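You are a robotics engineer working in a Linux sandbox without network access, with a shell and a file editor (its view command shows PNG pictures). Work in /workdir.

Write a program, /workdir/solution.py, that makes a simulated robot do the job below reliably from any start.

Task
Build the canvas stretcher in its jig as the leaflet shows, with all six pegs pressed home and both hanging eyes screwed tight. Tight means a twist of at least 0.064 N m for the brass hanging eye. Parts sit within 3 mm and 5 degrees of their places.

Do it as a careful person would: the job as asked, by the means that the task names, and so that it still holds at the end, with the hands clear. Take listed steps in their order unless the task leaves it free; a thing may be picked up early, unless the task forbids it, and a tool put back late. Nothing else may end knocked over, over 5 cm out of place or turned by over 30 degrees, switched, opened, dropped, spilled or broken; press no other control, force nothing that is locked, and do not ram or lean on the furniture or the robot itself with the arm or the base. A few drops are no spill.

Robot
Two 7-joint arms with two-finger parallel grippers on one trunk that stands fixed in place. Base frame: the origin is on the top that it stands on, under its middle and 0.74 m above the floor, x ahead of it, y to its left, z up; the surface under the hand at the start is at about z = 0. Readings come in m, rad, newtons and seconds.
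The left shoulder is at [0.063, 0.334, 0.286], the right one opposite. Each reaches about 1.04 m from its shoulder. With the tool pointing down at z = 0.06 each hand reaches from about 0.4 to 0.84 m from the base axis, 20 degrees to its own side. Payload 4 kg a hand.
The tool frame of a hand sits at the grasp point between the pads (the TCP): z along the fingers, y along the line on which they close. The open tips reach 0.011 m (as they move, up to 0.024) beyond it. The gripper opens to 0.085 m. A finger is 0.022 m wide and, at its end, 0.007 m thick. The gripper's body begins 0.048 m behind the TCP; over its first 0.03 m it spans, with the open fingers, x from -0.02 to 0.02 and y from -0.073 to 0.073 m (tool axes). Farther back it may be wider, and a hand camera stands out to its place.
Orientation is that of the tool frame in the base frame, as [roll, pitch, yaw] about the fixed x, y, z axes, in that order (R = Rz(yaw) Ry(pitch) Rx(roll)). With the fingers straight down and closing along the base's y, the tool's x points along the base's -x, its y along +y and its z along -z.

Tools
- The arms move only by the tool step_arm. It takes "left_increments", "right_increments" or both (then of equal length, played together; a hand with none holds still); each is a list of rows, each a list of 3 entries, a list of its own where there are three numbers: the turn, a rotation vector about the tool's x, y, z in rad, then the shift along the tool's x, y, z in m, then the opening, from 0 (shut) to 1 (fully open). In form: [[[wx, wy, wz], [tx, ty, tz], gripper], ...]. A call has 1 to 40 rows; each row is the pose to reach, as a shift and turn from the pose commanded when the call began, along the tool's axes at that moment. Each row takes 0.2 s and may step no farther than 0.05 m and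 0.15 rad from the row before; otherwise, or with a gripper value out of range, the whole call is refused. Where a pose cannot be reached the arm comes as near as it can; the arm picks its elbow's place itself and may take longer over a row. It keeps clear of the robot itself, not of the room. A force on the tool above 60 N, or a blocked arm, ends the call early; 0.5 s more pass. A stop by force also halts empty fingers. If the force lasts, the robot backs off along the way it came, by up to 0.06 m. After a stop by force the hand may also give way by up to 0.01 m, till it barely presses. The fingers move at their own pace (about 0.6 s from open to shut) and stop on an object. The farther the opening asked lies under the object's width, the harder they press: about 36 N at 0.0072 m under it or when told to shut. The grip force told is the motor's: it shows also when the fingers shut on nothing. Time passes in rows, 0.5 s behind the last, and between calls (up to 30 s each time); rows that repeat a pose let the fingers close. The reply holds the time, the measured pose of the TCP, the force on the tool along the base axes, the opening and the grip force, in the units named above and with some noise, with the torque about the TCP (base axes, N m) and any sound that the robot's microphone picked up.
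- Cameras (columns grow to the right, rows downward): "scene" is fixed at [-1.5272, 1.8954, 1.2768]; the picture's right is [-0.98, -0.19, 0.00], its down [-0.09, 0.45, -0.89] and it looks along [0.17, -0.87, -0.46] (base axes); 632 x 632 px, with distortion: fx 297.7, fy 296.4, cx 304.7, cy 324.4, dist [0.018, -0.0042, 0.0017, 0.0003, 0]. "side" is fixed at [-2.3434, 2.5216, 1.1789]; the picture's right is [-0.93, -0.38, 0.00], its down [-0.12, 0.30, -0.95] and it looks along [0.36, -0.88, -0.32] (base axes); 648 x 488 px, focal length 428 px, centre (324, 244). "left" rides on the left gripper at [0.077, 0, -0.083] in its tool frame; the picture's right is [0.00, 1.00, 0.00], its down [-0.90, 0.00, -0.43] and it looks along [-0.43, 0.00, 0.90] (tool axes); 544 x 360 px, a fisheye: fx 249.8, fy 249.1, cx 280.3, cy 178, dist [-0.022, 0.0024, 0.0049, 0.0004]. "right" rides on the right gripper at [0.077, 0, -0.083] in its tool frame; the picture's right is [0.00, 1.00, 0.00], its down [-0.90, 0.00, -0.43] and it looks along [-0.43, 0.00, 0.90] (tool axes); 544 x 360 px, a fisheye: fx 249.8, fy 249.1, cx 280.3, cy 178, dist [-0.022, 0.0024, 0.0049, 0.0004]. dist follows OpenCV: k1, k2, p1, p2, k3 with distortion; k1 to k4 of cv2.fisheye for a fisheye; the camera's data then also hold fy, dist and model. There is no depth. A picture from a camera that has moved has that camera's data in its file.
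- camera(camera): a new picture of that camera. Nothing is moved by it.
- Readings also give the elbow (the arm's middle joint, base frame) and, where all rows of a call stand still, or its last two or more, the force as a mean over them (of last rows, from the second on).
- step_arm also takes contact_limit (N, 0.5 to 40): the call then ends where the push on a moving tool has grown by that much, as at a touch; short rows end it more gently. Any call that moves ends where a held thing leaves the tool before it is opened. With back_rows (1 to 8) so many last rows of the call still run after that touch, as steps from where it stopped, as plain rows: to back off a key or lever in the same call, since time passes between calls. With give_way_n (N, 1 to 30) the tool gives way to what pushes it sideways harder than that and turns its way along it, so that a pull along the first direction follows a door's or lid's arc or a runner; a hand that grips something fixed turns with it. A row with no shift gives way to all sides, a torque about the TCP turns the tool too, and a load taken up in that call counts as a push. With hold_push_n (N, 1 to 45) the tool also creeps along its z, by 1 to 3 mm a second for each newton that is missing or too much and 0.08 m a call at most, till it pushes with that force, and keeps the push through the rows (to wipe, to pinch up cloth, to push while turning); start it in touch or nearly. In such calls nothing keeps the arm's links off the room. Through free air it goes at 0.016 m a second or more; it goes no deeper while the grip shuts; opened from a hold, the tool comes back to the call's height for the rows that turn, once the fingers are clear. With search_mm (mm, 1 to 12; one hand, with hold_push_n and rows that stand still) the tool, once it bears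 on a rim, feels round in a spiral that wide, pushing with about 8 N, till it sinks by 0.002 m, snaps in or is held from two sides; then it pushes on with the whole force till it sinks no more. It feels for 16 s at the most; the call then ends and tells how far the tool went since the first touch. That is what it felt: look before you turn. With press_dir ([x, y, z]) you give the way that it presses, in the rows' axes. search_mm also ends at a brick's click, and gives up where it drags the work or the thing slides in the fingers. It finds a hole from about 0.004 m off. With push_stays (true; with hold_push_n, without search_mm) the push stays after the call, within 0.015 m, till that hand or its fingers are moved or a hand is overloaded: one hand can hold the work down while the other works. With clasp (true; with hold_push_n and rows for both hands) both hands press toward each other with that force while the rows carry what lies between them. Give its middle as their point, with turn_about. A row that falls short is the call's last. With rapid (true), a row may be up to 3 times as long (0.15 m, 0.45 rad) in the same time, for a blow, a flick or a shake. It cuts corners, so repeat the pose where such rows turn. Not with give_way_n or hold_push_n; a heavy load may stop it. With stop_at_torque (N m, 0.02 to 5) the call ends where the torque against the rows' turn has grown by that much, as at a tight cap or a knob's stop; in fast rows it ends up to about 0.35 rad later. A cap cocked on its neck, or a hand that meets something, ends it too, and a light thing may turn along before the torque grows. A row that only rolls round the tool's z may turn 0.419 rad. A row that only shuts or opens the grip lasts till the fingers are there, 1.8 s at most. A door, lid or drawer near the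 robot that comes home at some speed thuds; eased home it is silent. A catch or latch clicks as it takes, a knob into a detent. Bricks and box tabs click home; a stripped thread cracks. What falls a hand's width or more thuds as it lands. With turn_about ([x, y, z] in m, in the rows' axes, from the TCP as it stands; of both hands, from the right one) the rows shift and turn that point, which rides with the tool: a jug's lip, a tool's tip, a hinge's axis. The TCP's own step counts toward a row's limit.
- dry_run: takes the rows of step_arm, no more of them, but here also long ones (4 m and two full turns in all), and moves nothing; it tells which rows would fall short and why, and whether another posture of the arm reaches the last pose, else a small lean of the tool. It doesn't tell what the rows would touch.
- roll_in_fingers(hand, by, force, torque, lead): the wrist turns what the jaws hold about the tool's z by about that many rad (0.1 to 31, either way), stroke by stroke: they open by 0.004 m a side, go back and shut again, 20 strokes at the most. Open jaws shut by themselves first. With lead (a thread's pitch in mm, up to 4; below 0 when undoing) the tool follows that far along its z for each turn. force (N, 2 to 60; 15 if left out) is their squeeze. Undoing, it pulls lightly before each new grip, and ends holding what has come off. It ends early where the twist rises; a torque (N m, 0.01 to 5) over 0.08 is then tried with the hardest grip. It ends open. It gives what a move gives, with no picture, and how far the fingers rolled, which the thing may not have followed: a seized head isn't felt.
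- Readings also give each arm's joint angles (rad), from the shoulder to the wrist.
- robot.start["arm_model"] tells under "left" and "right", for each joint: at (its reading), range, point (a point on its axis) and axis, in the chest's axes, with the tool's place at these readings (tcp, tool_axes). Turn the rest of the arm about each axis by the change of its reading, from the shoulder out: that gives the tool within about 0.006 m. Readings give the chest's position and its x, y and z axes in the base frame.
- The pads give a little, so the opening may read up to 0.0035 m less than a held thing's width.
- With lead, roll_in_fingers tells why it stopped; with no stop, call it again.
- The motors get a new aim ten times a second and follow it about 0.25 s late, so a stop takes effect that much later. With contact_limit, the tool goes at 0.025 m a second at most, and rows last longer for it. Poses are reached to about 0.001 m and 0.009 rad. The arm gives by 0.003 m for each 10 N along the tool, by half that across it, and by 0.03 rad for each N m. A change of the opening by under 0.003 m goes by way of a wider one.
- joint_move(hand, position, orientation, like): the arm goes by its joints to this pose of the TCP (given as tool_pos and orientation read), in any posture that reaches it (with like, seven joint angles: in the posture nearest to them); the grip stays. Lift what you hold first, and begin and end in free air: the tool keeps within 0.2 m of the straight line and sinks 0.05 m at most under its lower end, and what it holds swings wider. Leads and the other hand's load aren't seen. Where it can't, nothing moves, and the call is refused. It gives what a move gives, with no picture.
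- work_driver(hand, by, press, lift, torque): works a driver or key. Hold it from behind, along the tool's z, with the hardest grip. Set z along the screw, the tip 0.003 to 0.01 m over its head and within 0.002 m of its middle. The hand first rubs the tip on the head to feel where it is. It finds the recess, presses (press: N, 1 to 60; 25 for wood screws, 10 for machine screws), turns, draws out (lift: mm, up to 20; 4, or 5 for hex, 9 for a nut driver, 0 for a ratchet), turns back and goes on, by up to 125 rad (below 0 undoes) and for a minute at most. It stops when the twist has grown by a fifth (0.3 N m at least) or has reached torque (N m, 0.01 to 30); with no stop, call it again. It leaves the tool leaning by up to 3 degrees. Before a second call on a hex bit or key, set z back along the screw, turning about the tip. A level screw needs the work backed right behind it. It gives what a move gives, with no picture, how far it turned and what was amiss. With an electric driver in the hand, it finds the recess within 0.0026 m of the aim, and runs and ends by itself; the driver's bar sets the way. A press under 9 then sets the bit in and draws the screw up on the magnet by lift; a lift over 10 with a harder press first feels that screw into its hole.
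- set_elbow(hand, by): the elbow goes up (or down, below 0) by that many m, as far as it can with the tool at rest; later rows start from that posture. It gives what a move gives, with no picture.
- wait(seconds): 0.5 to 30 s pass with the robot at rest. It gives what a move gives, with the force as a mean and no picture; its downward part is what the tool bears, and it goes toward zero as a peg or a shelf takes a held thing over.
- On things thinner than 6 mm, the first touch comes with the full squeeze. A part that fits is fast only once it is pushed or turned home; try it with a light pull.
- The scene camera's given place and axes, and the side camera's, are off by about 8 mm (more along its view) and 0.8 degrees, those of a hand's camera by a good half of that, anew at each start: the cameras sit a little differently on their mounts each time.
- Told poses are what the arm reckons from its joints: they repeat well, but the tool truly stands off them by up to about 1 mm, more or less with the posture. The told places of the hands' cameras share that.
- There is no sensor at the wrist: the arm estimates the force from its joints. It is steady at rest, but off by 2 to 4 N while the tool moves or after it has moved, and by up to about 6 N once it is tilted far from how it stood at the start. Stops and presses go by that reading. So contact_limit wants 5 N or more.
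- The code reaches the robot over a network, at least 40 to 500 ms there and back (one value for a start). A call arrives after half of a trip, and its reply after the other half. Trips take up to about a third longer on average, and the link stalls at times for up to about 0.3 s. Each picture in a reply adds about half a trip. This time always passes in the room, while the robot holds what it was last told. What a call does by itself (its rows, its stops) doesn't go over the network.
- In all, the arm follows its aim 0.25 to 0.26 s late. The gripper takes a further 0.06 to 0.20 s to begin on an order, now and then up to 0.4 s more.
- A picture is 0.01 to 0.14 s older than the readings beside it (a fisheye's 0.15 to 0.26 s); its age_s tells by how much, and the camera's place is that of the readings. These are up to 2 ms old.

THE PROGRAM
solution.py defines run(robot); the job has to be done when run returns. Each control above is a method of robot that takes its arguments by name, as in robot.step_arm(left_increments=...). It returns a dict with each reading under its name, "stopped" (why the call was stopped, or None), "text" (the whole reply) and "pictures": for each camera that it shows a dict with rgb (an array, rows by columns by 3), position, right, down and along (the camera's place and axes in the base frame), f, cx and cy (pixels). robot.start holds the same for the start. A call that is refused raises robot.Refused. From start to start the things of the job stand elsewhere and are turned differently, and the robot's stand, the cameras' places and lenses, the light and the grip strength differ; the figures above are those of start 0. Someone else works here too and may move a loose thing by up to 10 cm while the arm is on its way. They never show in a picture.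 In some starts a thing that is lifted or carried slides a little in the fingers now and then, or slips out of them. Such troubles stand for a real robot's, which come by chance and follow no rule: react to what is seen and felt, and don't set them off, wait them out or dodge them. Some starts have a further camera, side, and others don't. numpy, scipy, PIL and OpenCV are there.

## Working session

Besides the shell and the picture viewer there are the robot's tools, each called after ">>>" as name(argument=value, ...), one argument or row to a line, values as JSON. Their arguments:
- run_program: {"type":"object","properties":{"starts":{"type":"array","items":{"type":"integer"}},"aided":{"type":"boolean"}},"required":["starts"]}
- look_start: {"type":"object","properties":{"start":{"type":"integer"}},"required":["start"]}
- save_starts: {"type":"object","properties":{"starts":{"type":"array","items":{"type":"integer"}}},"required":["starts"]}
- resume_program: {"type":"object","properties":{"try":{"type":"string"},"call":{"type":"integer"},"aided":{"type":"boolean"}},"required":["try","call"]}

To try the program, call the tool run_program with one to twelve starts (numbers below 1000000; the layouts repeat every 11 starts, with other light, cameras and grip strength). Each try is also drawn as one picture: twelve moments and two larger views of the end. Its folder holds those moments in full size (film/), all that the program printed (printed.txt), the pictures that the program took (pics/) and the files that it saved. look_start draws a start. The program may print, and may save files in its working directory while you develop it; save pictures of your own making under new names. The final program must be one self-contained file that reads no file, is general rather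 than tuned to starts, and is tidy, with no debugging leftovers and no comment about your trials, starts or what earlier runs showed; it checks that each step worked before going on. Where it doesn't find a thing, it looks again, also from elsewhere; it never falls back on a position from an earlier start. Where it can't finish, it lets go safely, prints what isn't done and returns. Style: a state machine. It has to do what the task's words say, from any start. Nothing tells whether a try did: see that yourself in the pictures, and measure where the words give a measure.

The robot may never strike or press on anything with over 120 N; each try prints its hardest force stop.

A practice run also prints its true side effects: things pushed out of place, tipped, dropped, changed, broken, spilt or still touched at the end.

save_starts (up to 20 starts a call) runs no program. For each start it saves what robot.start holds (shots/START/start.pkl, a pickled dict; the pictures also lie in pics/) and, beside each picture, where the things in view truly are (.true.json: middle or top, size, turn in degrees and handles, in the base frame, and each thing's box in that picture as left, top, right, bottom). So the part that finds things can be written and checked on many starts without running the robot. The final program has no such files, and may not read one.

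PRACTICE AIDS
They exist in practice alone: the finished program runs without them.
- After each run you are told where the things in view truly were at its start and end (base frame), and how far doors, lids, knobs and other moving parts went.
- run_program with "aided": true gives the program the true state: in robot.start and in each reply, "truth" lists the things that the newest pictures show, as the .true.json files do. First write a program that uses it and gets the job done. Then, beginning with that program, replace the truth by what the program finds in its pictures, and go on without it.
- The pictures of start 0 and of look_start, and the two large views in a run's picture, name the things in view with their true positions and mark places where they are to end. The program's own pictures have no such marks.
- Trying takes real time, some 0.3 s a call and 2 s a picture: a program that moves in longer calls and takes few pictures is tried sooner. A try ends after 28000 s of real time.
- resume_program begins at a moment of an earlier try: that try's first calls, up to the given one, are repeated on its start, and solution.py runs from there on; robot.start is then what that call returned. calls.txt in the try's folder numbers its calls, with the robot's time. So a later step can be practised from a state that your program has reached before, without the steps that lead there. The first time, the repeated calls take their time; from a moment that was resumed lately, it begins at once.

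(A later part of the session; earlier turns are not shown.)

```bash
cd /workdir; cat dev/s3_camera.py dev/s4_shapes.py
```

```text
# ------------------------------------------------------------------------------------- pictures

MOUNT = along((0.077, 0, -0.083), (-0.43, 0, 0.903), Y) @ turn(np.pi / 2 * Z)
LENS_FIELD = 59 * DEG
BENCH_TINT = (-0.06, 0.13)


def ramp(values, low, high):
    return np.clip((values - low) / (high - low), 0, 1)


def viewpoint(target, reach, yaw, slant):
    """The tool pose whose camera looks at the target from this far, slanted from straight down."""
    attitude = turn(yaw * Z) @ turn((25.5 * DEG - slant) * Y) @ turn(np.pi * Y)
    camera = attitude @ MOUNT
    return moved(attitude, target - reach * camera[:3, 2] - camera[:3, 3])


def colour_cast(tints):
    """The tint that grey has in a camera's pictures, told by the green bench top."""
    green = tints[:, 1] - 3 * tints[:, 0]
    bench = np.median(tints[green > np.percentile(green, 85)], 0)
    for _ in range(5):
        bench = np.median(tints[np.linalg.norm(tints - bench, axis=1) < 0.05], 0)
    return bench - np.float32(BENCH_TINT)


def disc(width):
    return cv2.getStructuringElement(cv2.MORPH_ELLIPSE, (width, width))


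def matte(rgb, rough):
    """A rough mask made true to the picture: a pixel on its rim is a mix of the colours on both sides."""
    core = cv2.morphologyEx(np.float32(rough > 0.5), cv2.MORPH_OPEN, disc(3))
    near = cv2.dilate(core, disc(7))
    inner, outer = (cv2.GaussianBlur(rgb * weights[..., None], (13, 13), 1.3)
                    / (cv2.GaussianBlur(weights, (13, 13), 1.3)[..., None] + 1e-12)
                    for weights in (cv2.GaussianBlur(core, (7, 7), 1.3) ** 6, 1 - near))
    share = ((rgb - outer) * (inner - outer)).sum(-1) / (((inner - outer) ** 2).sum(-1) + 1)
    redder = np.log((rgb[..., 0] + 8) / (rgb[..., 1] + 8) * (outer[..., 1] + 8) / (outer[..., 0] + 8))
    return np.maximum(near * np.clip(share, 0, ramp(redder, 0.02, 0.15)), cv2.erode(core, disc(5)))


def material_maps(rgb, light, tints):
    """How much each pixel looks like each material. Tints are log(red / green), log(green / blue)."""
    red, yellow = tints[..., 0], tints[..., 1]
    peg = ramp(np.minimum(red - 0.6 * yellow - 0.11, red - 0.2), -0.04, 0.04)
    glare = ramp(light, 5.45, 5.53)
    grey = ramp(np.hypot(red, yellow - 0.02), 0.11, 0.06)
    gold = cv2.GaussianBlur(yellow + 0.3 * red, (0, 0), 0.6)
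    thin_gold = cv2.morphologyEx(gold, cv2.MORPH_TOPHAT, disc(13))
    return {"wood": np.maximum(ramp(np.minimum(red + 0.02, yellow - 0.16), -0.02, 0.03) * (1 - peg), glare),
            "plate": grey * (1 - glare), "paper": ramp(red - yellow, -0.13, -0.07) * ramp(light, 4.3, 4.7),
            "bright": np.exp(light - 5), "green": -5 * red, "peg": matte(np.float32(rgb), peg),
            "brass": ramp(thin_gold, 0.04, 0.24) * (1 - cv2.dilate(peg, np.ones((3, 3))))}


class View:
    """One picture of a hand's fisheye camera, with the place that it was taken from."""

    def __init__(self, picture, arm, blockers):
        """blockers: balls (x, y, z, radius in the base frame) that stand for the robot's body."""
        self.rgb, self.arm, self.tool, self.gap = picture["rgb"], arm, arm.pose, arm.gap
        self.focal, self.middle = np.array([picture["f"], picture["fy"]]), np.array([picture["cx"], picture["cy"]])
        self.lens = np.r_[picture["dist"][::-1], 1]
        self.correct(arm.camera_fix)
        self.free = self.free_pixels(blockers)
        logs = np.log(cv2.GaussianBlur(self.rgb.astype(np.float32), (0, 0), 0.6) + 8)
        self.light = logs[..., :2].mean(2)
        if arm.cast is None:
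            arm.cast = colour_cast(-np.diff(logs)[self.free > 0])
        self.maps = material_maps(self.rgb, self.light, -np.diff(logs) - arm.cast)

    def correct(self, fix):
        self.pose = self.tool @ MOUNT @ frame(fix[:3]) @ turn(fix[3:])
        self.eye = self.pose[:3, 3]

    def project(self, points):
        local = (points - self.eye) @ self.pose[:3, :3]
        aside = np.hypot(local[..., 0], local[..., 1]) + 1e-12
        off_axis = np.minimum(np.arctan2(aside, local[..., 2]), 1.5)
        spread = off_axis * np.polyval(self.lens, off_axis ** 2) / aside
        return local[..., :2] * spread[..., None] * self.focal + self.middle

    def rays(self, pixels):
        flat = (pixels - self.middle) / self.focal
        spread = off_axis = np.linalg.norm(flat, axis=-1, keepdims=True) + 1e-12
        for _ in range(6):
            off_axis = spread / np.polyval(self.lens, np.minimum(off_axis, 1.5) ** 2)
        return np.concatenate([flat * np.sin(off_axis) / spread, np.cos(off_axis)], -1) @ self.pose[:3, :3].T

    def sample(self, image, points):
        """The image's values at these points, which come as an array of rows by columns by 3."""
        pixels = self.project(points).astype(np.float32)
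        return cv2.remap(image, pixels[..., 0], pixels[..., 1], cv2.INTER_LINEAR)

    def slopes(self, pose, points):
        """Pixels of points that are given in the pose's axes, and how a small shift and turn of the pose moves them."""
        nudges = np.concatenate([np.broadcast_to(np.eye(3), (len(points), 3, 3)), np.cross(np.eye(3), points[:, None])], 1)
        pixels = self.project(apply(pose, points))
        return pixels, (self.project(apply(pose, points[:, None] + 1e-5 * nudges)) - pixels[:, None]) / 1e-5

    def shows(self, points, boxes=()):
        """Which of the points are in the picture, with neither the robot nor a box in front of them."""
        return (self.sample(self.free, points[None])[0] > 0.99) & ~self.hidden(points, boxes)

    def hidden(self, points, boxes):
        return np.any([np.zeros(points.shape[:-1], bool)] + [box.hides(self.eye, points) for box in boxes], 0)

    def in_front_of(self, point, reach, boxes):
        """Those of the boxes that may hide something within reach of the point."""
        return [box for box in boxes if box.hides(self.eye, point, reach)]

    def free_pixels(self, blockers):
        """1 where the picture shows the room, 0 where it shows the robot or the lens's rim."""
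        free = np.zeros(self.rgb.shape[:2], np.uint8)
        cv2.circle(free, np.int32(self.middle), int(LENS_FIELD * self.focal[0]), 1, -1)
        tip = tip_reach(self.gap)
        for side in (-1, 1):
            inner = side * self.gap / 2
            links = [slab(self.tool, (-0.0115, 0.0115), (inner, inner + side * 0.009), (tip - 0.04, tip)),
                     slab(self.tool, (-0.014, 0.014), (inner + side * 0.004, inner + side * 0.015), (tip - 0.05, tip - 0.012)),
                     slab(self.tool, (-0.02, 0.02), (inner - side * 0.002, side * 0.07), (tip - 0.075, tip - 0.04)),
                     slab(self.tool, (-0.03, 0.03), (0, side * 0.07), (-0.08, -0.06))]
            for link in links:
                cv2.fillConvexPoly(free, cv2.convexHull(np.int32(self.project(link.corners()))), 0)
        rim = np.array([compass(yaw) for yaw in np.arange(0, 360, 30) * DEG])
        for *centre, radius in blockers:
            away = centre - self.eye
            if angle(away, self.pose[:3, 2]) < LENS_FIELD + np.arcsin(min(1, radius / np.linalg.norm(away))):
                outline = apply(along(centre, away, self.pose[:3, 0] + 1e-3), radius * rim)
                cv2.fillConvexPoly(free, cv2.convexHull(np.int32(self.project(outline))), 0)
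        return cv2.erode(free, np.ones((5, 5)), borderValue=0).astype(np.float32)


def floor_points(low, high, height, cell):
    """A level grid of points; its rows run along x, its columns along y."""
    xs, ys = np.meshgrid(np.arange(low[0], high[0], cell), np.arange(low[1], high[1], cell), indexing="ij")
    return np.dstack([xs, ys, np.full_like(xs, height)])


def track_texture(views):
    """Spots on the bench that three or more of the views show: their pixels in each view, or NaN."""
    spots = np.array([view.eye - view.pose[:3, 2] * view.eye[2] / view.pose[2, 2] for view in views])
    points = floor_points(spots.min(0) - 0.12, spots.max(0) + 0.12, 0.006, 0.001)
    maps, masks = [], []
    for view in views:
        light = view.sample(view.light, points)
        detail = cv2.GaussianBlur(light, (0, 0), 0.8) - cv2.GaussianBlur(light, (0, 0), 8)
        maps.append(np.uint8(np.clip(128 + 300 * detail, 0, 255)))
        usable = (view.sample(view.free, points) > 0.99) & (unit(view.eye - points)[..., 2] > 0.6)
        masks.append(cv2.erode(np.uint8(usable), np.ones((19, 19)), borderValue=0))
    tracks, flow = [], dict(winSize=(15, 15), maxLevel=2)
    for first, mask in zip(maps, masks):
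        corners = cv2.goodFeaturesToTrack(first, 200, 0.01, 12, mask=mask, blockSize=7)
        if corners is None:
            continue
        pixels = []
        for view, other, usable in zip(views, maps, masks):
            there = cv2.calcOpticalFlowPyrLK(first, other, corners, None, **flow)[0]
            back = cv2.calcOpticalFlowPyrLK(other, first, there, None, **flow)[0]
            cells = there[:, 0, ::-1]
            good = usable[tuple(np.clip(np.int32(cells), 0, np.array(usable.shape) - 1).T)] > 0
            good &= np.linalg.norm(back - corners, axis=2)[:, 0] < 0.5
            found = view.project(points[0, 0] + 0.001 * cells @ np.eye(3)[:2])
            pixels.append(np.where(good[:, None], found, np.nan))
        tracks.append(pixels)
    tracks = np.concatenate(tracks, 1) if tracks else np.zeros((len(views), 0, 2))
    return tracks[:, np.isfinite(tracks[..., 0]).sum(0) >= 3]


def meeting_points(eyes, rays, weights):
    """For each column of rays (views by points by 3), the point that is nearest to them all."""
    across = (np.eye(3) - rays[..., None] * rays[..., None, :]) * weights[..., None, None]
    pull = np.einsum("vnij,vj->ni", across, eyes)
    return np.linalg.solve(across.sum(0) + 1e-9 * np.eye(3), pull[..., None])[..., 0]


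def calibrate(views, fix):
    """How the camera truly sits on its mount: the shift and turn that make the views agree with
    each other and with the bench top at z = 0. None if they show too little to tell."""
    for first_scale in (3, 1):
        tracks = track_texture(views)
        weights = seen = np.isfinite(tracks[..., 0]) * 1.0
        if len(seen[0]) < 60:
            return None
        local = [view.rays(np.nan_to_num(pixels)) @ view.pose[:3, :3] for view, pixels in zip(views, tracks)]

        def misses(fix):
            for view in views:
                view.correct(fix)
            eyes = np.array([view.eye for view in views])
            rays = np.array([ray @ view.pose[:3, :3].T for view, ray in zip(views, local)])
            points = meeting_points(eyes, rays, weights)
            return (unit(points - eyes[:, None]) - rays) * views[0].focal[0], points[:, 2]

        def residuals(fix):
            errors, heights = misses(fix)
            return np.r_[(errors * np.sqrt(weights)[..., None]).ravel(), 150 * heights * on_bench, fix * 100]

        on_bench = 0
        for scale in (first_scale, 1, 0.7, 0.5, 0.5):
            fix = least_squares(residuals, fix, x_scale=0.001, max_nfev=4).x
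            errors, heights = misses(fix)
            weights = seen / (1 + (errors ** 2).sum(-1) / scale ** 2) ** 2
            agreed = weights.sum(0) > 1.8
            if agreed.sum() < 40:
                return None
            lowest = heights[agreed & (heights < np.percentile(heights[agreed], 20) + 0.003)]
            on_bench = agreed & (np.abs(heights - np.median(lowest)) < 0.002) & (first_scale == 1)
    return fix


# ------------------------------------------------------------------------------------- the parts

BAR_HEIGHT, PLATE_TOP, FENCE_TOP = 0.018, 0.017, 0.025
FRAME_TOP = PLATE_TOP + BAR_HEIGHT
SPAN_X, SPAN_Y = 0.0985, 0.1365
HOLE_RADIUS, PILOT_RADIUS = 0.005, 0.002


def edge(start, end, height, drop=0.0):
    """Samples of a level edge whose face lies on its left: rows of point, outward direction, and
    how far the wall below the edge drops if that wall has the face's colour."""
    start, end = np.array([*start, height]), np.array([*end, height])
    count = int(np.linalg.norm(end - start) / 0.009) + 2
    shares = (np.arange(count) + 1) / (count + 1)
    return np.c_[start + np.outer(shares, end - start), np.tile([*np.cross(unit(end - start), Z), drop], (count, 1))]


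def rectangle(xs, ys, height, drop=0.0):
    corners = [(xs[0], ys[0]), (xs[1], ys[0]), (xs[1], ys[1]), (xs[0], ys[1])]
    return np.vstack([edge(corners[i - 1], corners[i], height, drop) for i in range(4)])


def rim(x, y, height, radius):
    ring = np.array([compass(yaw) for yaw in np.arange(0, 360, 22.5) * DEG])
    return np.c_[[x, y, height] + radius * ring, -ring, np.zeros(len(ring))]


def framed(xs, ys, band):
    """A pattern for the coarse search: the material inside the rectangle, none in a band round it."""
    before, after = np.array([-band, -0.003]), np.array([0.003, band])
    return [(*xs, *ys, 1.0), (*(xs[0] + before), *ys, -0.15), (*(xs[1] + after), *ys, -0.15),
            (*xs, *(ys[0] + before), -0.3), (*xs, *(ys[1] + after), -0.3)]


@dataclass(eq=False)
class Kind:
    """The shape of a thing in its own axes."""
    name: str
    material: str
    solids: list = field(default_factory=list)      # x, y and z ranges of the boxes that hold it
    pattern: list = None                            # x range, y range and weight of patches, from above
    outline: np.ndarray = None                      # samples of its edges
    balls: np.ndarray = None                        # balls that fill it; a small part's tip is its origin
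    hold: float = 0.0                               # how far from its tip a small part is gripped
    width: float = 0.0                              # its width between the jaws

    @property
    def size(self):
        return np.ptp(self.solids[0], axis=1)


def bar_kind(name, length, width, holes, notches=()):
    x, y = length / 2, width / 2
    stops = [-x, *notches, x]
    heights = itertools.cycle([BAR_HEIGHT / 2, BAR_HEIGHT] if notches else [BAR_HEIGHT])
    spans = list(zip(stops, stops[1:], heights))
    edges = [edge((a, -y), (b, -y), z) for a, b, z in spans] + [edge((b, y), (a, y), z) for a, b, z in spans]
    edges += [edge((x, -y), (x, y), spans[0][2]), edge((-x, y), (-x, -y), spans[0][2])]
    edges += [rim(at, 0, spans[0][2], radius) for at, radius in holes]
    balls = grid(np.linspace(0.008 - x, x - 0.008, 14), (0.008 - y, y - 0.008), [BAR_HEIGHT / 2], [0.011])
    return Kind(name, "wood", [((-x, x), (-y, y), (0, BAR_HEIGHT))], framed((-x, x), (-y, y), 0.012),
                np.vstack(edges), balls, width=width)


def jig_kind():
    fences = [((0.1153, 0.1288), (0.104, 0.1669)), ((0.06, 0.1288), (0.1534, 0.1669)), ((0.07, 0.0817), (0.0706, 0.095))]
    drop = FENCE_TOP - PLATE_TOP
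    corner = [(0.1288, 0.104), (0.1153, 0.104), (0.1153, 0.1534), (0.06, 0.1534), (0.06, 0.1669)]
    quarter = np.vstack([rectangle(*fences[2], FENCE_TOP, drop)]
                        + [edge(b, a, FENCE_TOP, drop) for a, b in zip(corner, corner[1:])])
    signs = grid((-1, 1), (-1, 1))
    solids = [((-0.132, 0.132), (-0.17, 0.17), (0, PLATE_TOP))]
    solids += [(sx * np.array(xs), sy * np.array(ys), (0, FENCE_TOP)) for sx, sy in signs for xs, ys in fences]
    pattern = [(*sorted(xs), *sorted(ys), -0.04) for xs, ys, _ in solids[1:]]
    pattern += [(*patch[:4], patch[4] if patch[4] > 0 else patch[4] / 2) for patch in framed(*solids[0][:2], 0.018)]
    return Kind("jig", "plate", solids, pattern, np.vstack([quarter * [sx, sy, 1, sx, sy, 1, 1] for sx, sy in signs]))


def peg_board_kind():
    block, top = ((-0.11, 0.11), (-0.05, 0.05)), 0.026
    holes = [rim(x, y, top, 0.0025 if x > 0.05 else 0.0055) for x in (-0.085, -0.035, 0.015, 0.085) for y in (-0.025, 0.025)]
    return Kind("peg board", "wood", [(*block, (0, top)), ((-0.12, 0.14), (-0.06, 0.19), (0, 0.006))],
                framed(*block, 0.015), np.vstack([rectangle(*block, top), *holes]))


def ring_of_balls(radius, height, ball, count):
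    return [(*(radius * compass(yaw))[:2], height, ball) for yaw in np.arange(count) * 2 * np.pi / count]


def peg_kind():
    balls = [(0, 0, z, 0.00475) for z in np.arange(0.006, 0.018, 0.0028)] + ring_of_balls(0.0018, 0.0022, 0.0022, 6)
    for z, ball in ((0.018, 0.002), (0.0208, 0.003), (0.0237, 0.003), (0.0265, 0.002)):
        balls += ring_of_balls(0.008 - ball, z, ball, 14)
    return Kind("peg", "peg", [((-0.008, 0.008), (-0.008, 0.008), (0, 0.0285))],
                balls=np.array(balls + [(0, 0, 0.0223, 0.0062)]), hold=0.0223, width=0.016)


def eye_kind():
    balls = [(0, 0, z, 0.0018) for z in np.arange(0.0018, 0.017, 0.0018)] + ring_of_balls(0.0035, 0.0145, 0.0015, 10)
    balls += [(x, 0, 0.027 + y, r) for x, y, _, r in ring_of_balls(0.0093, 0, 0.0017, 32)]
    return Kind("eye", "brass", [((-0.011, 0.011), (-0.003, 0.003), (0, 0.038))],
                balls=np.array(balls), hold=0.027, width=0.022)


END_HOLES = [(-SPAN_X, HOLE_RADIUS), (SPAN_X, HOLE_RADIUS)]
LONG_BAR = bar_kind("long bar", 0.305, 0.032, [(x, HOLE_RADIUS) for x in (-SPAN_Y, 0, SPAN_Y)], (-0.1205, -0.012, 0.012, 0.1205))
SHORT_BAR = bar_kind("short bar", 0.229, 0.032, END_HOLES + [(0, PILOT_RADIUS)])
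BRACE = bar_kind("brace", 0.229, 0.024, END_HOLES)
JIG, PEG_BOARD, PEG, EYE = jig_kind(), peg_board_kind(), peg_kind(), eye_kind()
LEAFLET = Kind("leaflet", "paper", pattern=[(0, 0.018, -0.21, 0.21, 1), (-0.025, 0, -0.24, 0.24, -1),
                                            (0, 0.009, -0.24, -0.21, -0.1), (0, 0.009, 0.21, 0.24, -0.1)])


@dataclass(eq=False)
class Thing:
    kind: Kind
    pose: np.ndarray
    quality: float = 1.0

    @property
    def boxes(self):
        return [slab(self.pose, *spans) for spans in self.kind.solids]

    @property
    def centre(self):
        return apply(self.pose, np.mean(self.kind.solids[0], 1))

    @property
    def balls(self):
        return np.c_[apply(self.pose, self.kind.balls[:, :3]), self.kind.balls[:, 3]]

    def carried(self, pose):
        """The thing in the base frame, if its own pose is given in the axes of this pose."""
        return Thing(self.kind, pose @ self.pose, self.quality)
```

```bash
cd /workdir; cat dev/s5_finders.py dev/s6_scene.py
```

```text
# ------------------------------------------------------------------------------------- finding things

CELL = 0.003
BENCH = ((-0.03, -0.69), (0.75, 0.58))
HALF_TURN = np.arange(-90, 90, 2) * DEG


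def springs(millimetres, degrees, anchor=np.eye(4)):
    """What holds a fit to its start: how far it may well shift along and turn about the axes of
    the anchor, which is a frame in the thing's own axes."""
    axes, origin = anchor[:3, :3].T, anchor[:3, 3]
    to_anchor = np.block([[axes, -axes @ np.cross(np.eye(3), origin)], [np.zeros((3, 3)), axes]])
    return to_anchor * 2.5 / np.r_[np.multiply(millimetres, 0.001), np.multiply(degrees, DEG)][:, None]


FREE = springs((80, 80, 80), (45, 45, 45))
LYING = springs((80, 80, 80), (1.5, 45, 45))
ON_BENCH = springs((80, 80, 0.8), (0.15, 0.15, 45))
NUDGED = springs((4, 4, 5), (0.1, 0.1, 0.7))


def mosaic(views, material, height, covered=(), unseen=0.0):
    """The bench from above: from -0.5 to 0.5, how well the views agree that the material is at this height."""
    points = floor_points(*BENCH, height, CELL)
    total = weights = 0
    for view in views:
        weight = view.sample(view.free, points) * ramp(unit(view.eye - points)[..., 2], 0.45, 0.9) ** 2
        total, weights = total + weight * (view.sample(view.maps[material], points) - 0.5), weights + weight
    shares = (total + 0.002 * unseen) / (weights + 0.002)
    for box in covered:
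        shares[box.distance(points) < 0.003] = -0.5
    return np.float32(shares)


def peaks(scores, spacing, least, count):
    """The cells of the highest local maxima."""
    cells, kept = np.argwhere((scores == maximum_filter(scores, spacing)) & (scores > least)), []
    for cell in cells[np.argsort(-scores[tuple(cells.T)])]:
        if len(kept) < count and all(np.abs(cell - other).max() > spacing / 2 for other in kept):
            kept.append(cell)
    return kept


def rough_places(shares, kind, yaws, count, least=0.45):
    """Where the kind's pattern fits the mosaic best: level poses on the bench."""
    reach = int(np.linalg.norm(np.abs(kind.pattern)[:, :4].reshape(-1, 2, 2).max(2), axis=1).max() / CELL) + 1
    around = floor_points([-reach * CELL] * 2, [(reach + 0.5) * CELL] * 2, 0, CELL)
    scores = []
    for yaw in yaws:
        x, y, _ = (around @ turn(yaw * Z)[:3, :3]).transpose(2, 0, 1)
        patches = [(ramp(np.minimum.reduce([x - x0, x1 - x, y - y0, y1 - y]), -CELL / 2, CELL / 2), weight)
                   for x0, x1, y0, y1, weight in kind.pattern]
        kernel = sum(weight * patch / patch.sum() for patch, weight in patches)
        scores.append(cv2.filter2D(shares, -1, np.float32(kernel), borderType=cv2.BORDER_REPLICATE))
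    turns = np.argmax(scores, 0)
    return [level(*(BENCH[0] + CELL * cell), 0, yaws[turns[tuple(cell)]])
            for cell in peaks(np.max(scores, 0), 9, least, count)]


def improve(pose, start, slopes, misses, stiffness):
    """One least squares step of the pose; the springs hold it to the start pose."""
    back = inverse(pose) @ start
    slopes = np.vstack([*slopes, stiffness])
    misses = np.concatenate([*misses, stiffness @ np.r_[back[:3, 3], rotvec_of(back[:3, :3])]])
    step = np.linalg.lstsq(slopes, misses, rcond=None)[0]
    step /= max(1, np.linalg.norm(step[:3]) / 0.005, np.linalg.norm(step[3:]) / 0.25)
    return pose @ frame(step[:3]) @ turn(step[3:])


def edge_misses(view, outline, pose, shade, reach, boxes):
    """For the edge samples that the view shows: their index, how many pixels off the picture has
    the edge, the slopes of that, and how clear the edge is."""
    points, outward = outline[:, :3].copy(), outline[:, 3:6]
    sight = unit(apply(inverse(pose), view.eye) - points)
    points[:, 2] -= outline[:, 6] * ((sight * outward).sum(1) > 0)
    index = np.flatnonzero((sight[:, 2] > 0.35) & view.shows(apply(pose, points + 0.002 * outward), boxes)
                           & view.shows(apply(pose, points - 0.002 * outward)))
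    if not len(index):
        return index, np.zeros(0), np.zeros((0, 6)), np.zeros(0)
    points, outward = points[index], outward[index]
    pixels, slopes = view.slopes(pose, points)
    tangent = unit(np.einsum("ni,nij->nj", np.cross(Z, outward), slopes[:, :3]))
    normal = tangent[:, ::-1] * [1, -1]
    scale = np.einsum("ni,nij,nj->n", outward, slopes[:, :3], normal)
    normal *= np.sign(scale)[:, None]
    span = max(2.0, reach * np.median(np.abs(scale)))
    steps = np.arange(-np.ceil(span) - 1, np.ceil(span) + 1.1, 0.25)
    across = np.float32(pixels[:, None] + steps[:, None] * normal[:, None])
    profile = gaussian_filter1d(cv2.remap(view.maps[shade], across[..., 0], across[..., 1], cv2.INTER_LINEAR), 3, 1)
    fall, steps = profile[:, :-8] - profile[:, 8:], steps[4:-4]
    best = (fall * np.exp(-0.5 * (steps / span) ** 2)).argmax(1)
    near = np.maximum(fall - 0.6 * fall[np.arange(len(fall)), best, None], 0) * (np.abs(steps - steps[best, None]) < 1.6)
    misses = near @ steps / (near.sum(1) + 1e-9)
    return index, misses, np.einsum("nij,nj->ni", slopes, normal), ramp(fall[np.arange(len(fall)), best], 0.02, 0.12)


def fit_edges(views, outline, start, stiffness, shade="bright", reach=0.006, boxes=()):
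    """The pose near the start at which the outline lies on the edges in the views, and for each
    sample the share of the views showing it that agree (NaN if none shows it)."""
    pose = start
    for reach in reach * np.array([1, 1, 0.7, 0.5, 0.3, 0.2, 0.2]):
        found = [edge_misses(view, outline, pose, shade, reach, boxes) for view in views]
        index, misses, slopes, clear = (np.concatenate(column) for column in zip(*found))
        weights = np.sqrt(clear / (1 + (misses / max(0.6, 500 * reach)) ** 2))
        pose = improve(pose, start, [slopes * weights[:, None]], [misses * weights], stiffness)
    agree = np.bincount(index, (np.abs(misses) < 1.2) & (clear > 0.3), len(outline))
    shown = np.bincount(index, minlength=len(outline))
    return pose, np.where(shown, agree / np.maximum(shown, 1), np.nan)


def fit_thing(views, kind, start, stiffness=FREE, least_shown=0.5, **options):
    """The thing as fitted to the views; its quality is the share of its outline that they confirm."""
    shade = "green" if kind is JIG else "bright"
    pose, agreement = fit_edges(views, kind.outline, start, stiffness, shade, **options)
    return Thing(kind, pose, np.nansum(agreement) / max(np.isfinite(agreement).sum(), least_shown * len(agreement)))


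def best_of(things, least):
    best = max(things, key=lambda thing: thing.quality, default=None)
    return best if best and best.quality >= least else None


def find_leaflet(views):
    """The middle of the leaflet's lower edge, x toward the wall."""
    places = rough_places(mosaic(views, "paper", 0.003), LEAFLET, np.arange(-20, 21, 2) * DEG, 1, 0.5)
    return places[0] if places else None


def find_jig(views, last_seen=None, boxes=()):
    places = rough_places(mosaic(views, "plate", PLATE_TOP), JIG, HALF_TURN, 4, 0.15)
    fits = [fit_thing(views, JIG, pose, ON_BENCH, reach=0.008) for pose in places]
    if last_seen:
        fits.append(fit_thing(views, JIG, last_seen.pose, ON_BENCH, boxes=boxes))
    return best_of(fits, 0.5)


def find_peg_board(views, covered):
    places = rough_places(mosaic(views, "wood", 0.026, covered), PEG_BOARD, HALF_TURN, 2)
    return best_of([fit_thing(views, PEG_BOARD, pose @ turn(half * Z), ON_BENCH) for pose in places for half in (0, np.pi)], 0.6)


def overlap(a, b):
    spine = apply(a.pose, grid(np.linspace(-0.4, 0.4, 9) * a.kind.size[0], [0], [BAR_HEIGHT / 2]))
    return (b.boxes[0].distance(spine) < 0.004).mean() > 0.4


def find_bars(views, covered, kinds):
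    """The bars of these kinds that lie about, the best fitted first."""
    shares = mosaic(views, "wood", 0.016, covered)
    bars = []
    for kind in kinds:
        for pose in rough_places(shares, kind, HALF_TURN, 12):
            rough = Thing(kind, moved(pose, 0.004 * Z))
            if not any(bar.quality > 0.93 and overlap(rough, bar) for bar in bars):
                bars.append(fit_thing(views, kind, rough.pose, LYING, least_shown=0.8))
    found = []
    for bar in sorted(bars, key=lambda bar: -bar.quality):
        if bar.quality > 0.65 and not any(overlap(bar, other) for other in found):
            found.append(bar)
    return found


def window(view, point, reach):
    """The pixels (rows by columns by 2) of the picture within reach of the point."""
    half = int(reach * view.focal[0] / np.linalg.norm(point - view.eye)) + 3
    steps = np.arange(-half, half + 1)
    return np.float32(np.dstack(np.meshgrid(steps, steps)) + np.round(view.project(point)))


def crop(image, pixels):
    return cv2.remap(image, pixels[..., 0], pixels[..., 1], cv2.INTER_NEAREST)


def silhouette(view, balls, pixels):
    """How many pixels outside the image of the balls each pixel lies, and which ball is nearest."""
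    centres = view.project(balls[:, :3]).astype(np.float32)
    radii = balls[:, 3] * view.focal[0] / np.linalg.norm(balls[:, :3] - view.eye, axis=1)
    outside = np.hypot(pixels[..., :1] - centres[:, 0], pixels[..., 1:] - centres[:, 1]) - np.float32(radii)
    return outside.min(-1), outside.argmin(-1)


def contrast(outside, scale, weights=1.0):
    """Weights that compare a silhouette with a band round it; scale is in pixels per metre."""
    inside = ramp(outside, 0.5, -0.5) * weights
    band = ramp(outside, 1, 2) * (outside < 2 + 0.003 * scale) * weights
    return np.float32(inside / (inside.sum() + 1) - band / (band.sum() + 1))


def resting_attitudes(kind):
    """Ways in which a small part may stand or lie, each with its middle at the origin."""
    if kind is PEG:
        tilts = [(0, 1, 360), (180, 1, 360), (45, 8, 360), (88, 18, 360)]
    else:
        tilts = [(0, 6, 180), (92, 24, 360)]
    return [turn(yaw * Z) @ turn(tilt * DEG * X) @ frame(-kind.size[2] / 2 * Z)
            for tilt, count, span in tilts for yaw in np.arange(count) * span * DEG / count]


def rough_parts(views, kind, spot, reach, count):
    """The poses near the spot at which the part's silhouette suits the views best."""
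    across = np.arange(-reach, reach + 1e-6, 0.002)
    places = grid(spot[0] + across, spot[1] + across, np.arange(0.004, 0.056, 0.0025))
    attitudes = resting_attitudes(kind)
    scores = np.zeros((len(attitudes), len(places)))
    for view in views:
        small = window(view, spot, kind.size[2] / 2 + 0.006)
        large = window(view, spot, kind.size[2] / 2 + reach + 0.035)
        shares = crop(view.maps[kind.material], large)
        lookup = np.float32(view.project(places) - view.project(spot) + len(large) // 2).reshape(len(across), -1, 2)
        for score, attitude in zip(scores, attitudes):
            outside, _ = silhouette(view, Thing(kind, moved(attitude, spot)).balls, small)
            response = cv2.filter2D(shares, -1, contrast(outside, view.focal[0] / np.linalg.norm(spot - view.eye)))
            score += cv2.remap(response, lookup[..., 0], lookup[..., 1], cv2.INTER_LINEAR).ravel()
    return [moved(attitudes[i], places[scores[i].argmax()]) for i in np.argsort(-scores.max(1))[:count]]


def silhouette_misses(view, part, blur, boxes):
    """Slopes and misses of the pixels along the part's outline, and how well the view confirms it."""
    balls, pixels = part.balls, window(view, part.centre, part.kind.size[2] / 2 + 0.008)
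    fronts = balls[:, :3] + balls[:, 3:] * unit(view.eye - balls[:, :3])
    shown = np.flatnonzero(~view.hidden(fronts, boxes))
    if len(shown) < len(balls) / 4:
        return np.zeros((0, 6)), np.zeros(0), np.nan
    outside, nearest = silhouette(view, balls[shown], pixels)
    nearest = shown[nearest]
    depths = np.linalg.norm(fronts - view.eye, axis=1)[nearest, None]
    usable = crop(view.free, pixels) * ~view.hidden(view.eye + depths * view.rays(pixels), boxes)
    shares = crop(view.maps[part.kind.material], pixels)
    quality = (contrast(outside, view.focal[0] / depths.mean(), usable) * shares).sum()
    rim = (np.abs(outside) < 3 * blur) & (usable > 0)
    centres, slopes = view.slopes(part.pose, part.kind.balls[:, :3])
    expected = 1 / (1 + np.exp(1.7 * outside[rim] / blur))
    misses = cv2.GaussianBlur(shares, (0, 0), 0.8 * blur)[rim] - expected
    trust = np.where(misses > 0, 1 / np.sqrt(1 + (misses / 0.4) ** 2), 1)
    swell = trust * 1.7 / blur * expected * (1 - expected)
    slopes = swell[:, None] * np.einsum("nij,nj->ni", slopes[nearest[rim]], unit(pixels[rim] - centres[nearest[rim]]))
    both = np.c_[slopes, trust * misses]
    both -= np.outer(swell, swell @ both) / (swell @ swell + 1e-9)     # a fatter or thinner image tells nothing
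    return both[:, :6], both[:, 6], quality if usable[outside < 0].mean() > 0.3 else np.nan


def fit_part(views, kind, start, stiffness=FREE, boxes=()):
    """The small part as fitted to the views; its quality is how well it stands out in them."""
    pose, covers = start, [view.in_front_of(Thing(kind, start).centre, 0.025, boxes) for view in views]
    for blur in (2, 2, 1.4, 1.4, 1, 1, 1, 1):
        slopes, misses, qualities = zip(*[silhouette_misses(view, Thing(kind, pose), blur, cover)
                                          for view, cover in zip(views, covers)])
        pose = improve(pose, start, slopes, misses, stiffness)
    return Thing(kind, pose, np.nansum(qualities) / max(np.isfinite(qualities).sum(), min(2, len(views))))


def find_part(views, kind, spot, boxes, reach=0.012):
    """The part of this kind near the spot, from the four views that show it nearest."""
    views = [view for view in views if view.shows(spot[None] + 0.008 * Z, boxes)[0]]
    views = sorted(views, key=lambda view: np.linalg.norm(view.eye - spot) / unit(view.eye - spot)[2])[:4]
    if len(views) < 2:
        return None
    return best_of([fit_part(views, kind, pose, boxes=boxes) for pose in rough_parts(views, kind, spot, reach, 3)], 0.0)


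def part_spots(views, kind, covered, count):
    """Places where something has the colour of this kind of part."""
    heights = np.array([0.006, 0.018, 0.03, 0.042])
    layers = np.array([cv2.GaussianBlur(mosaic(views, kind.material, height, covered, -0.5), (0, 0), kind.size[0] / 3 / CELL)
                       for height in heights]) + 0.5
    return [np.r_[BENCH[0] + CELL * cell, heights[layers[:, cell[0], cell[1]].argmax()]]
            for cell in peaks(layers.max(0), 9, 0.12, count)]


# ------------------------------------------------------------------------------------- the scene

LEAFLET_LEAN, LEAFLET_HALF_WIDTH = 30.5 * DEG, 0.22
SHANK = {PEG: 0.016, EYE: 0.013}        # how deep a part's tip is in its hole at the end
SET_IN = {PEG: 0.008, EYE: 0.008}       # how deep it goes in without force

SURE = 0.55                             # the quality from which a fitted small part is believed

# The places of the parts in the jig's axes, in the leaflet's order.
SEATS = ([Thing(LONG_BAR, level(x, 0, PLATE_TOP, np.pi / 2)) for x in (-SPAN_X, SPAN_X)]
         + [Thing(SHORT_BAR, level(0, y, PLATE_TOP)) for y in (SPAN_Y, -SPAN_Y)]
         + [Thing(BRACE, level(0, 0, PLATE_TOP))]
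         + [Thing(PEG, level(x, y, FRAME_TOP - SHANK[PEG])) for y in (SPAN_Y, 0, -SPAN_Y) for x in (-SPAN_X, SPAN_X)]
         + [Thing(EYE, level(0, y, FRAME_TOP - SHANK[EYE])) for y in (SPAN_Y, -SPAN_Y)])
BAR_SEATS, HOLES = SEATS[:5], SEATS[5:]


class Scene:
    """What is known of the bench: the room, the jig with what sits in it, and the loose things."""

    def __init__(self):
        self.leaflet = self.jig = self.board = None
        self.loose = []
        self.hints = []         # what may be a small part, but did not show well
        self.filled = {}        # seat -> the thing in it, in the jig's axes
        self.done = set()       # seats whose bar lies home, whose peg is pressed or whose eye is tight

    def place(self, seat):
        return seat.carried(self.jig.pose)

    def free_seats(self, kind):
        return [seat for seat in SEATS if seat.kind is kind and seat not in self.filled]

    def room(self):
        """The leaning leaflet, the shelf above it and the wall behind it."""
        if self.leaflet is None:
            return []
        front = self.leaflet[0, 3]
        return [slab(self.leaflet @ turn(LEAFLET_LEAN * Y), (0, 0.2), (-LEAFLET_HALF_WIDTH, LEAFLET_HALF_WIDTH), (0, 0.31)),
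                slab(np.eye(4), (front - 0.015, 1), (-2, 2), (0.62, 0.7)),
                slab(np.eye(4), (front + 0.21, 1), (-2, 2), (0, 1))]

    def leaflet_cover(self):
        """The part of the bench that the leaflet takes up or hides."""
        return [slab(self.leaflet, (0, 0.3), (-LEAFLET_HALF_WIDTH, LEAFLET_HALF_WIDTH), (0, 0.3))]

    def boxes(self, *without):
        """Everything that is in the way, but for these things or seats."""
        things = [thing for thing in (self.jig, self.board, *self.loose) if thing and thing not in without]
        things += [thing.carried(self.jig.pose) for seat, thing in self.filled.items() if seat not in without]
        return self.room() + [box for thing in things for box in thing.boxes]

    def fill(self, seat, thing):
        self.filled[seat] = thing.carried(inverse(self.jig.pose))

    def empty(self, seat):
        self.filled.pop(seat, None)
        self.done.discard(seat)

    def forget(self, thing):
        self.loose, self.hints = ([other for other in things if other is not thing] for things in (self.loose, self.hints))

    def seen_again(self, view, thing, listed):
        """The loose thing as a view from just above shows it, or as it was known if that view is poor."""
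        boxes, upright = self.boxes(listed), inverse(thing.pose) @ frame(thing.centre)
        if thing.kind in SHANK:
            seen = fit_part([view], thing.kind, thing.pose, springs((2.5, 2.5, 0.4), (0.1, 0.1, 6), upright), boxes)
        else:
            seen = fit_thing([view], thing.kind, thing.pose, springs((8, 8, 1), (0.3, 0.3, 3), upright), 0.2, boxes=boxes)
        if np.linalg.norm(seen.centre - thing.centre) > 0.008 or seen.quality < 0.45:
            raise Surprise(f"the {thing.kind.name} is no longer where it was")
        return seen if seen.quality > 0.72 else thing

    def bar_in(self, views, seat):
        """The bar that the views show lying home in the seat, or None."""
        place = self.place(seat)
        above = [box for other in BAR_SEATS if other in self.filled and seat.kind is LONG_BAR and other.kind is not LONG_BAR
                 for box in self.place(other).boxes]
        heads = [box for hole in HOLES if hole in self.filled for box in self.place(hole).boxes]
        bar = fit_thing(views, seat.kind, place.pose, LYING, 0.25, reach=0.004, boxes=above + heads)
        off = np.abs(bar.boxes[0].corners() - place.boxes[0].corners()).max()
        return bar if bar.quality > 0.55 and off < 0.0045 else None

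    def part_in(self, views, hole):
        """The peg or eye that the views show standing in the hole, or None."""
        place, boxes = self.place(hole), self.boxes(hole)
        starts = [place.pose @ level(0, 0, 0.002, yaw) for yaw in ([0] if hole.kind is PEG else np.arange(0, 180, 30) * DEG)]
        upright = springs((5, 5, 10), (3, 3, 60))
        part = best_of([fit_part(views, hole.kind, start, upright, boxes) for start in starts], 0.5)
        if part is None:
            return None
        *aside, proud = apply(inverse(place.pose), apply(part.pose, SHANK[hole.kind] * Z)) - SHANK[hole.kind] * Z
        return part if np.hypot(*aside) < 0.005 and -0.004 < proud < 0.013 and part.pose[2, 2] > 0.95 else None

    def note_leaflet(self, views):
        leaflet = find_leaflet(views)
        if leaflet is not None:
            self.leaflet = leaflet

    def read(self, views):
        """Finds everything anew in the views of a survey."""
        self.note_leaflet(views)
        if self.leaflet is None:
            raise Surprise("the leaflet is not to be seen")
        jig = find_jig(views, self.jig, [] if self.jig is None else self.boxes(self.jig, *self.loose))
        if jig is None:
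            raise Surprise("the jig is not to be seen")
        self.jig, self.loose, self.hints = jig, [], []
        self.board = find_peg_board(views, self.leaflet_cover())
        self.read_seats(views)
        missing = [kind for kind in (LONG_BAR, SHORT_BAR, BRACE) if self.free_seats(kind)]
        covered = self.leaflet_cover() + (self.board.boxes[:1] if self.board else [])
        self.loose = find_bars(views, covered + [self.place(seat).boxes[0] for seat in self.filled], missing)
        for kind in (PEG, EYE):
            for part in self.loose_parts(views, kind) if self.free_seats(kind) else ():
                (self.loose if part.quality > SURE else self.hints).append(part)

    def read_seats(self, views):
        for seat in BAR_SEATS[::-1]:
            if self.bar_in(views, seat):
                self.filled[seat] = seat
                self.done.add(seat)
            elif not any(hole in self.done for hole in HOLES):
                self.empty(seat)
        for hole in HOLES if all(seat in self.filled for seat in BAR_SEATS) else ():
            part = self.part_in(views, hole)
            if part:
                self.fill(hole, part)
            elif hole not in self.done:
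                self.empty(hole)

    def loose_parts(self, views, kind):
        """What looks like a part of this kind and sits in no hole."""
        boxes, parts = self.boxes(*[thing for thing in self.loose if thing.kind is kind]), []
        taken = [self.place(seat).centre for seat in self.filled if seat.kind is kind]
        for spot in part_spots(views, kind, self.leaflet_cover(), 12):
            part = find_part(views, kind, spot, boxes)
            if part and part.quality > 0.35 and all(np.linalg.norm(part.centre - other) > 0.014 for other in taken):
                parts.append(part)
                taken.append(part.centre)
        return parts

    def follow(self, views, covers=()):
        """Takes up small shifts of the jig and the peg board that the views show."""
        for thing in filter(None, (self.jig, self.board)):
            boxes = self.boxes(thing) + list(covers)
            outline = apply(thing.pose, thing.kind.outline[:, :3])
            near = [view.shows(outline, boxes) & (unit(view.eye - outline)[:, 2] > 0.5) for view in views]
            if np.any(near, 0).mean() > 0.2:
                fit = fit_thing(views, thing.kind, thing.pose, NUDGED, 0.1, boxes=boxes)
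                if fit.quality < 0.45:
                    raise Surprise(f"the {thing.kind.name} is no longer where it was")
                thing.pose = level(*fit.pose[:2, 3], 0, heading(fit.pose[:3, 0]))

    def hole_in(self, view, hole, covers=()):
        """Where this very view shows the mouth of the hole; if it shows too little of the bar, the jig tells."""
        seat = min(BAR_SEATS[2:], key=lambda seat: distance(seat.pose, hole.pose))
        bar = fit_thing([view], seat.kind, self.place(seat).pose, springs((3, 3, 1), (0.2, 0.2, 1)), 0.12,
                        reach=0.005, boxes=self.boxes(self.jig, *BAR_SEATS) + list(covers))
        jig_pose = bar.pose @ inverse(seat.pose) if bar.quality > 0.5 else self.jig.pose
        return apply(jig_pose, [*hole.pose[:2, 3], FRAME_TOP])
```

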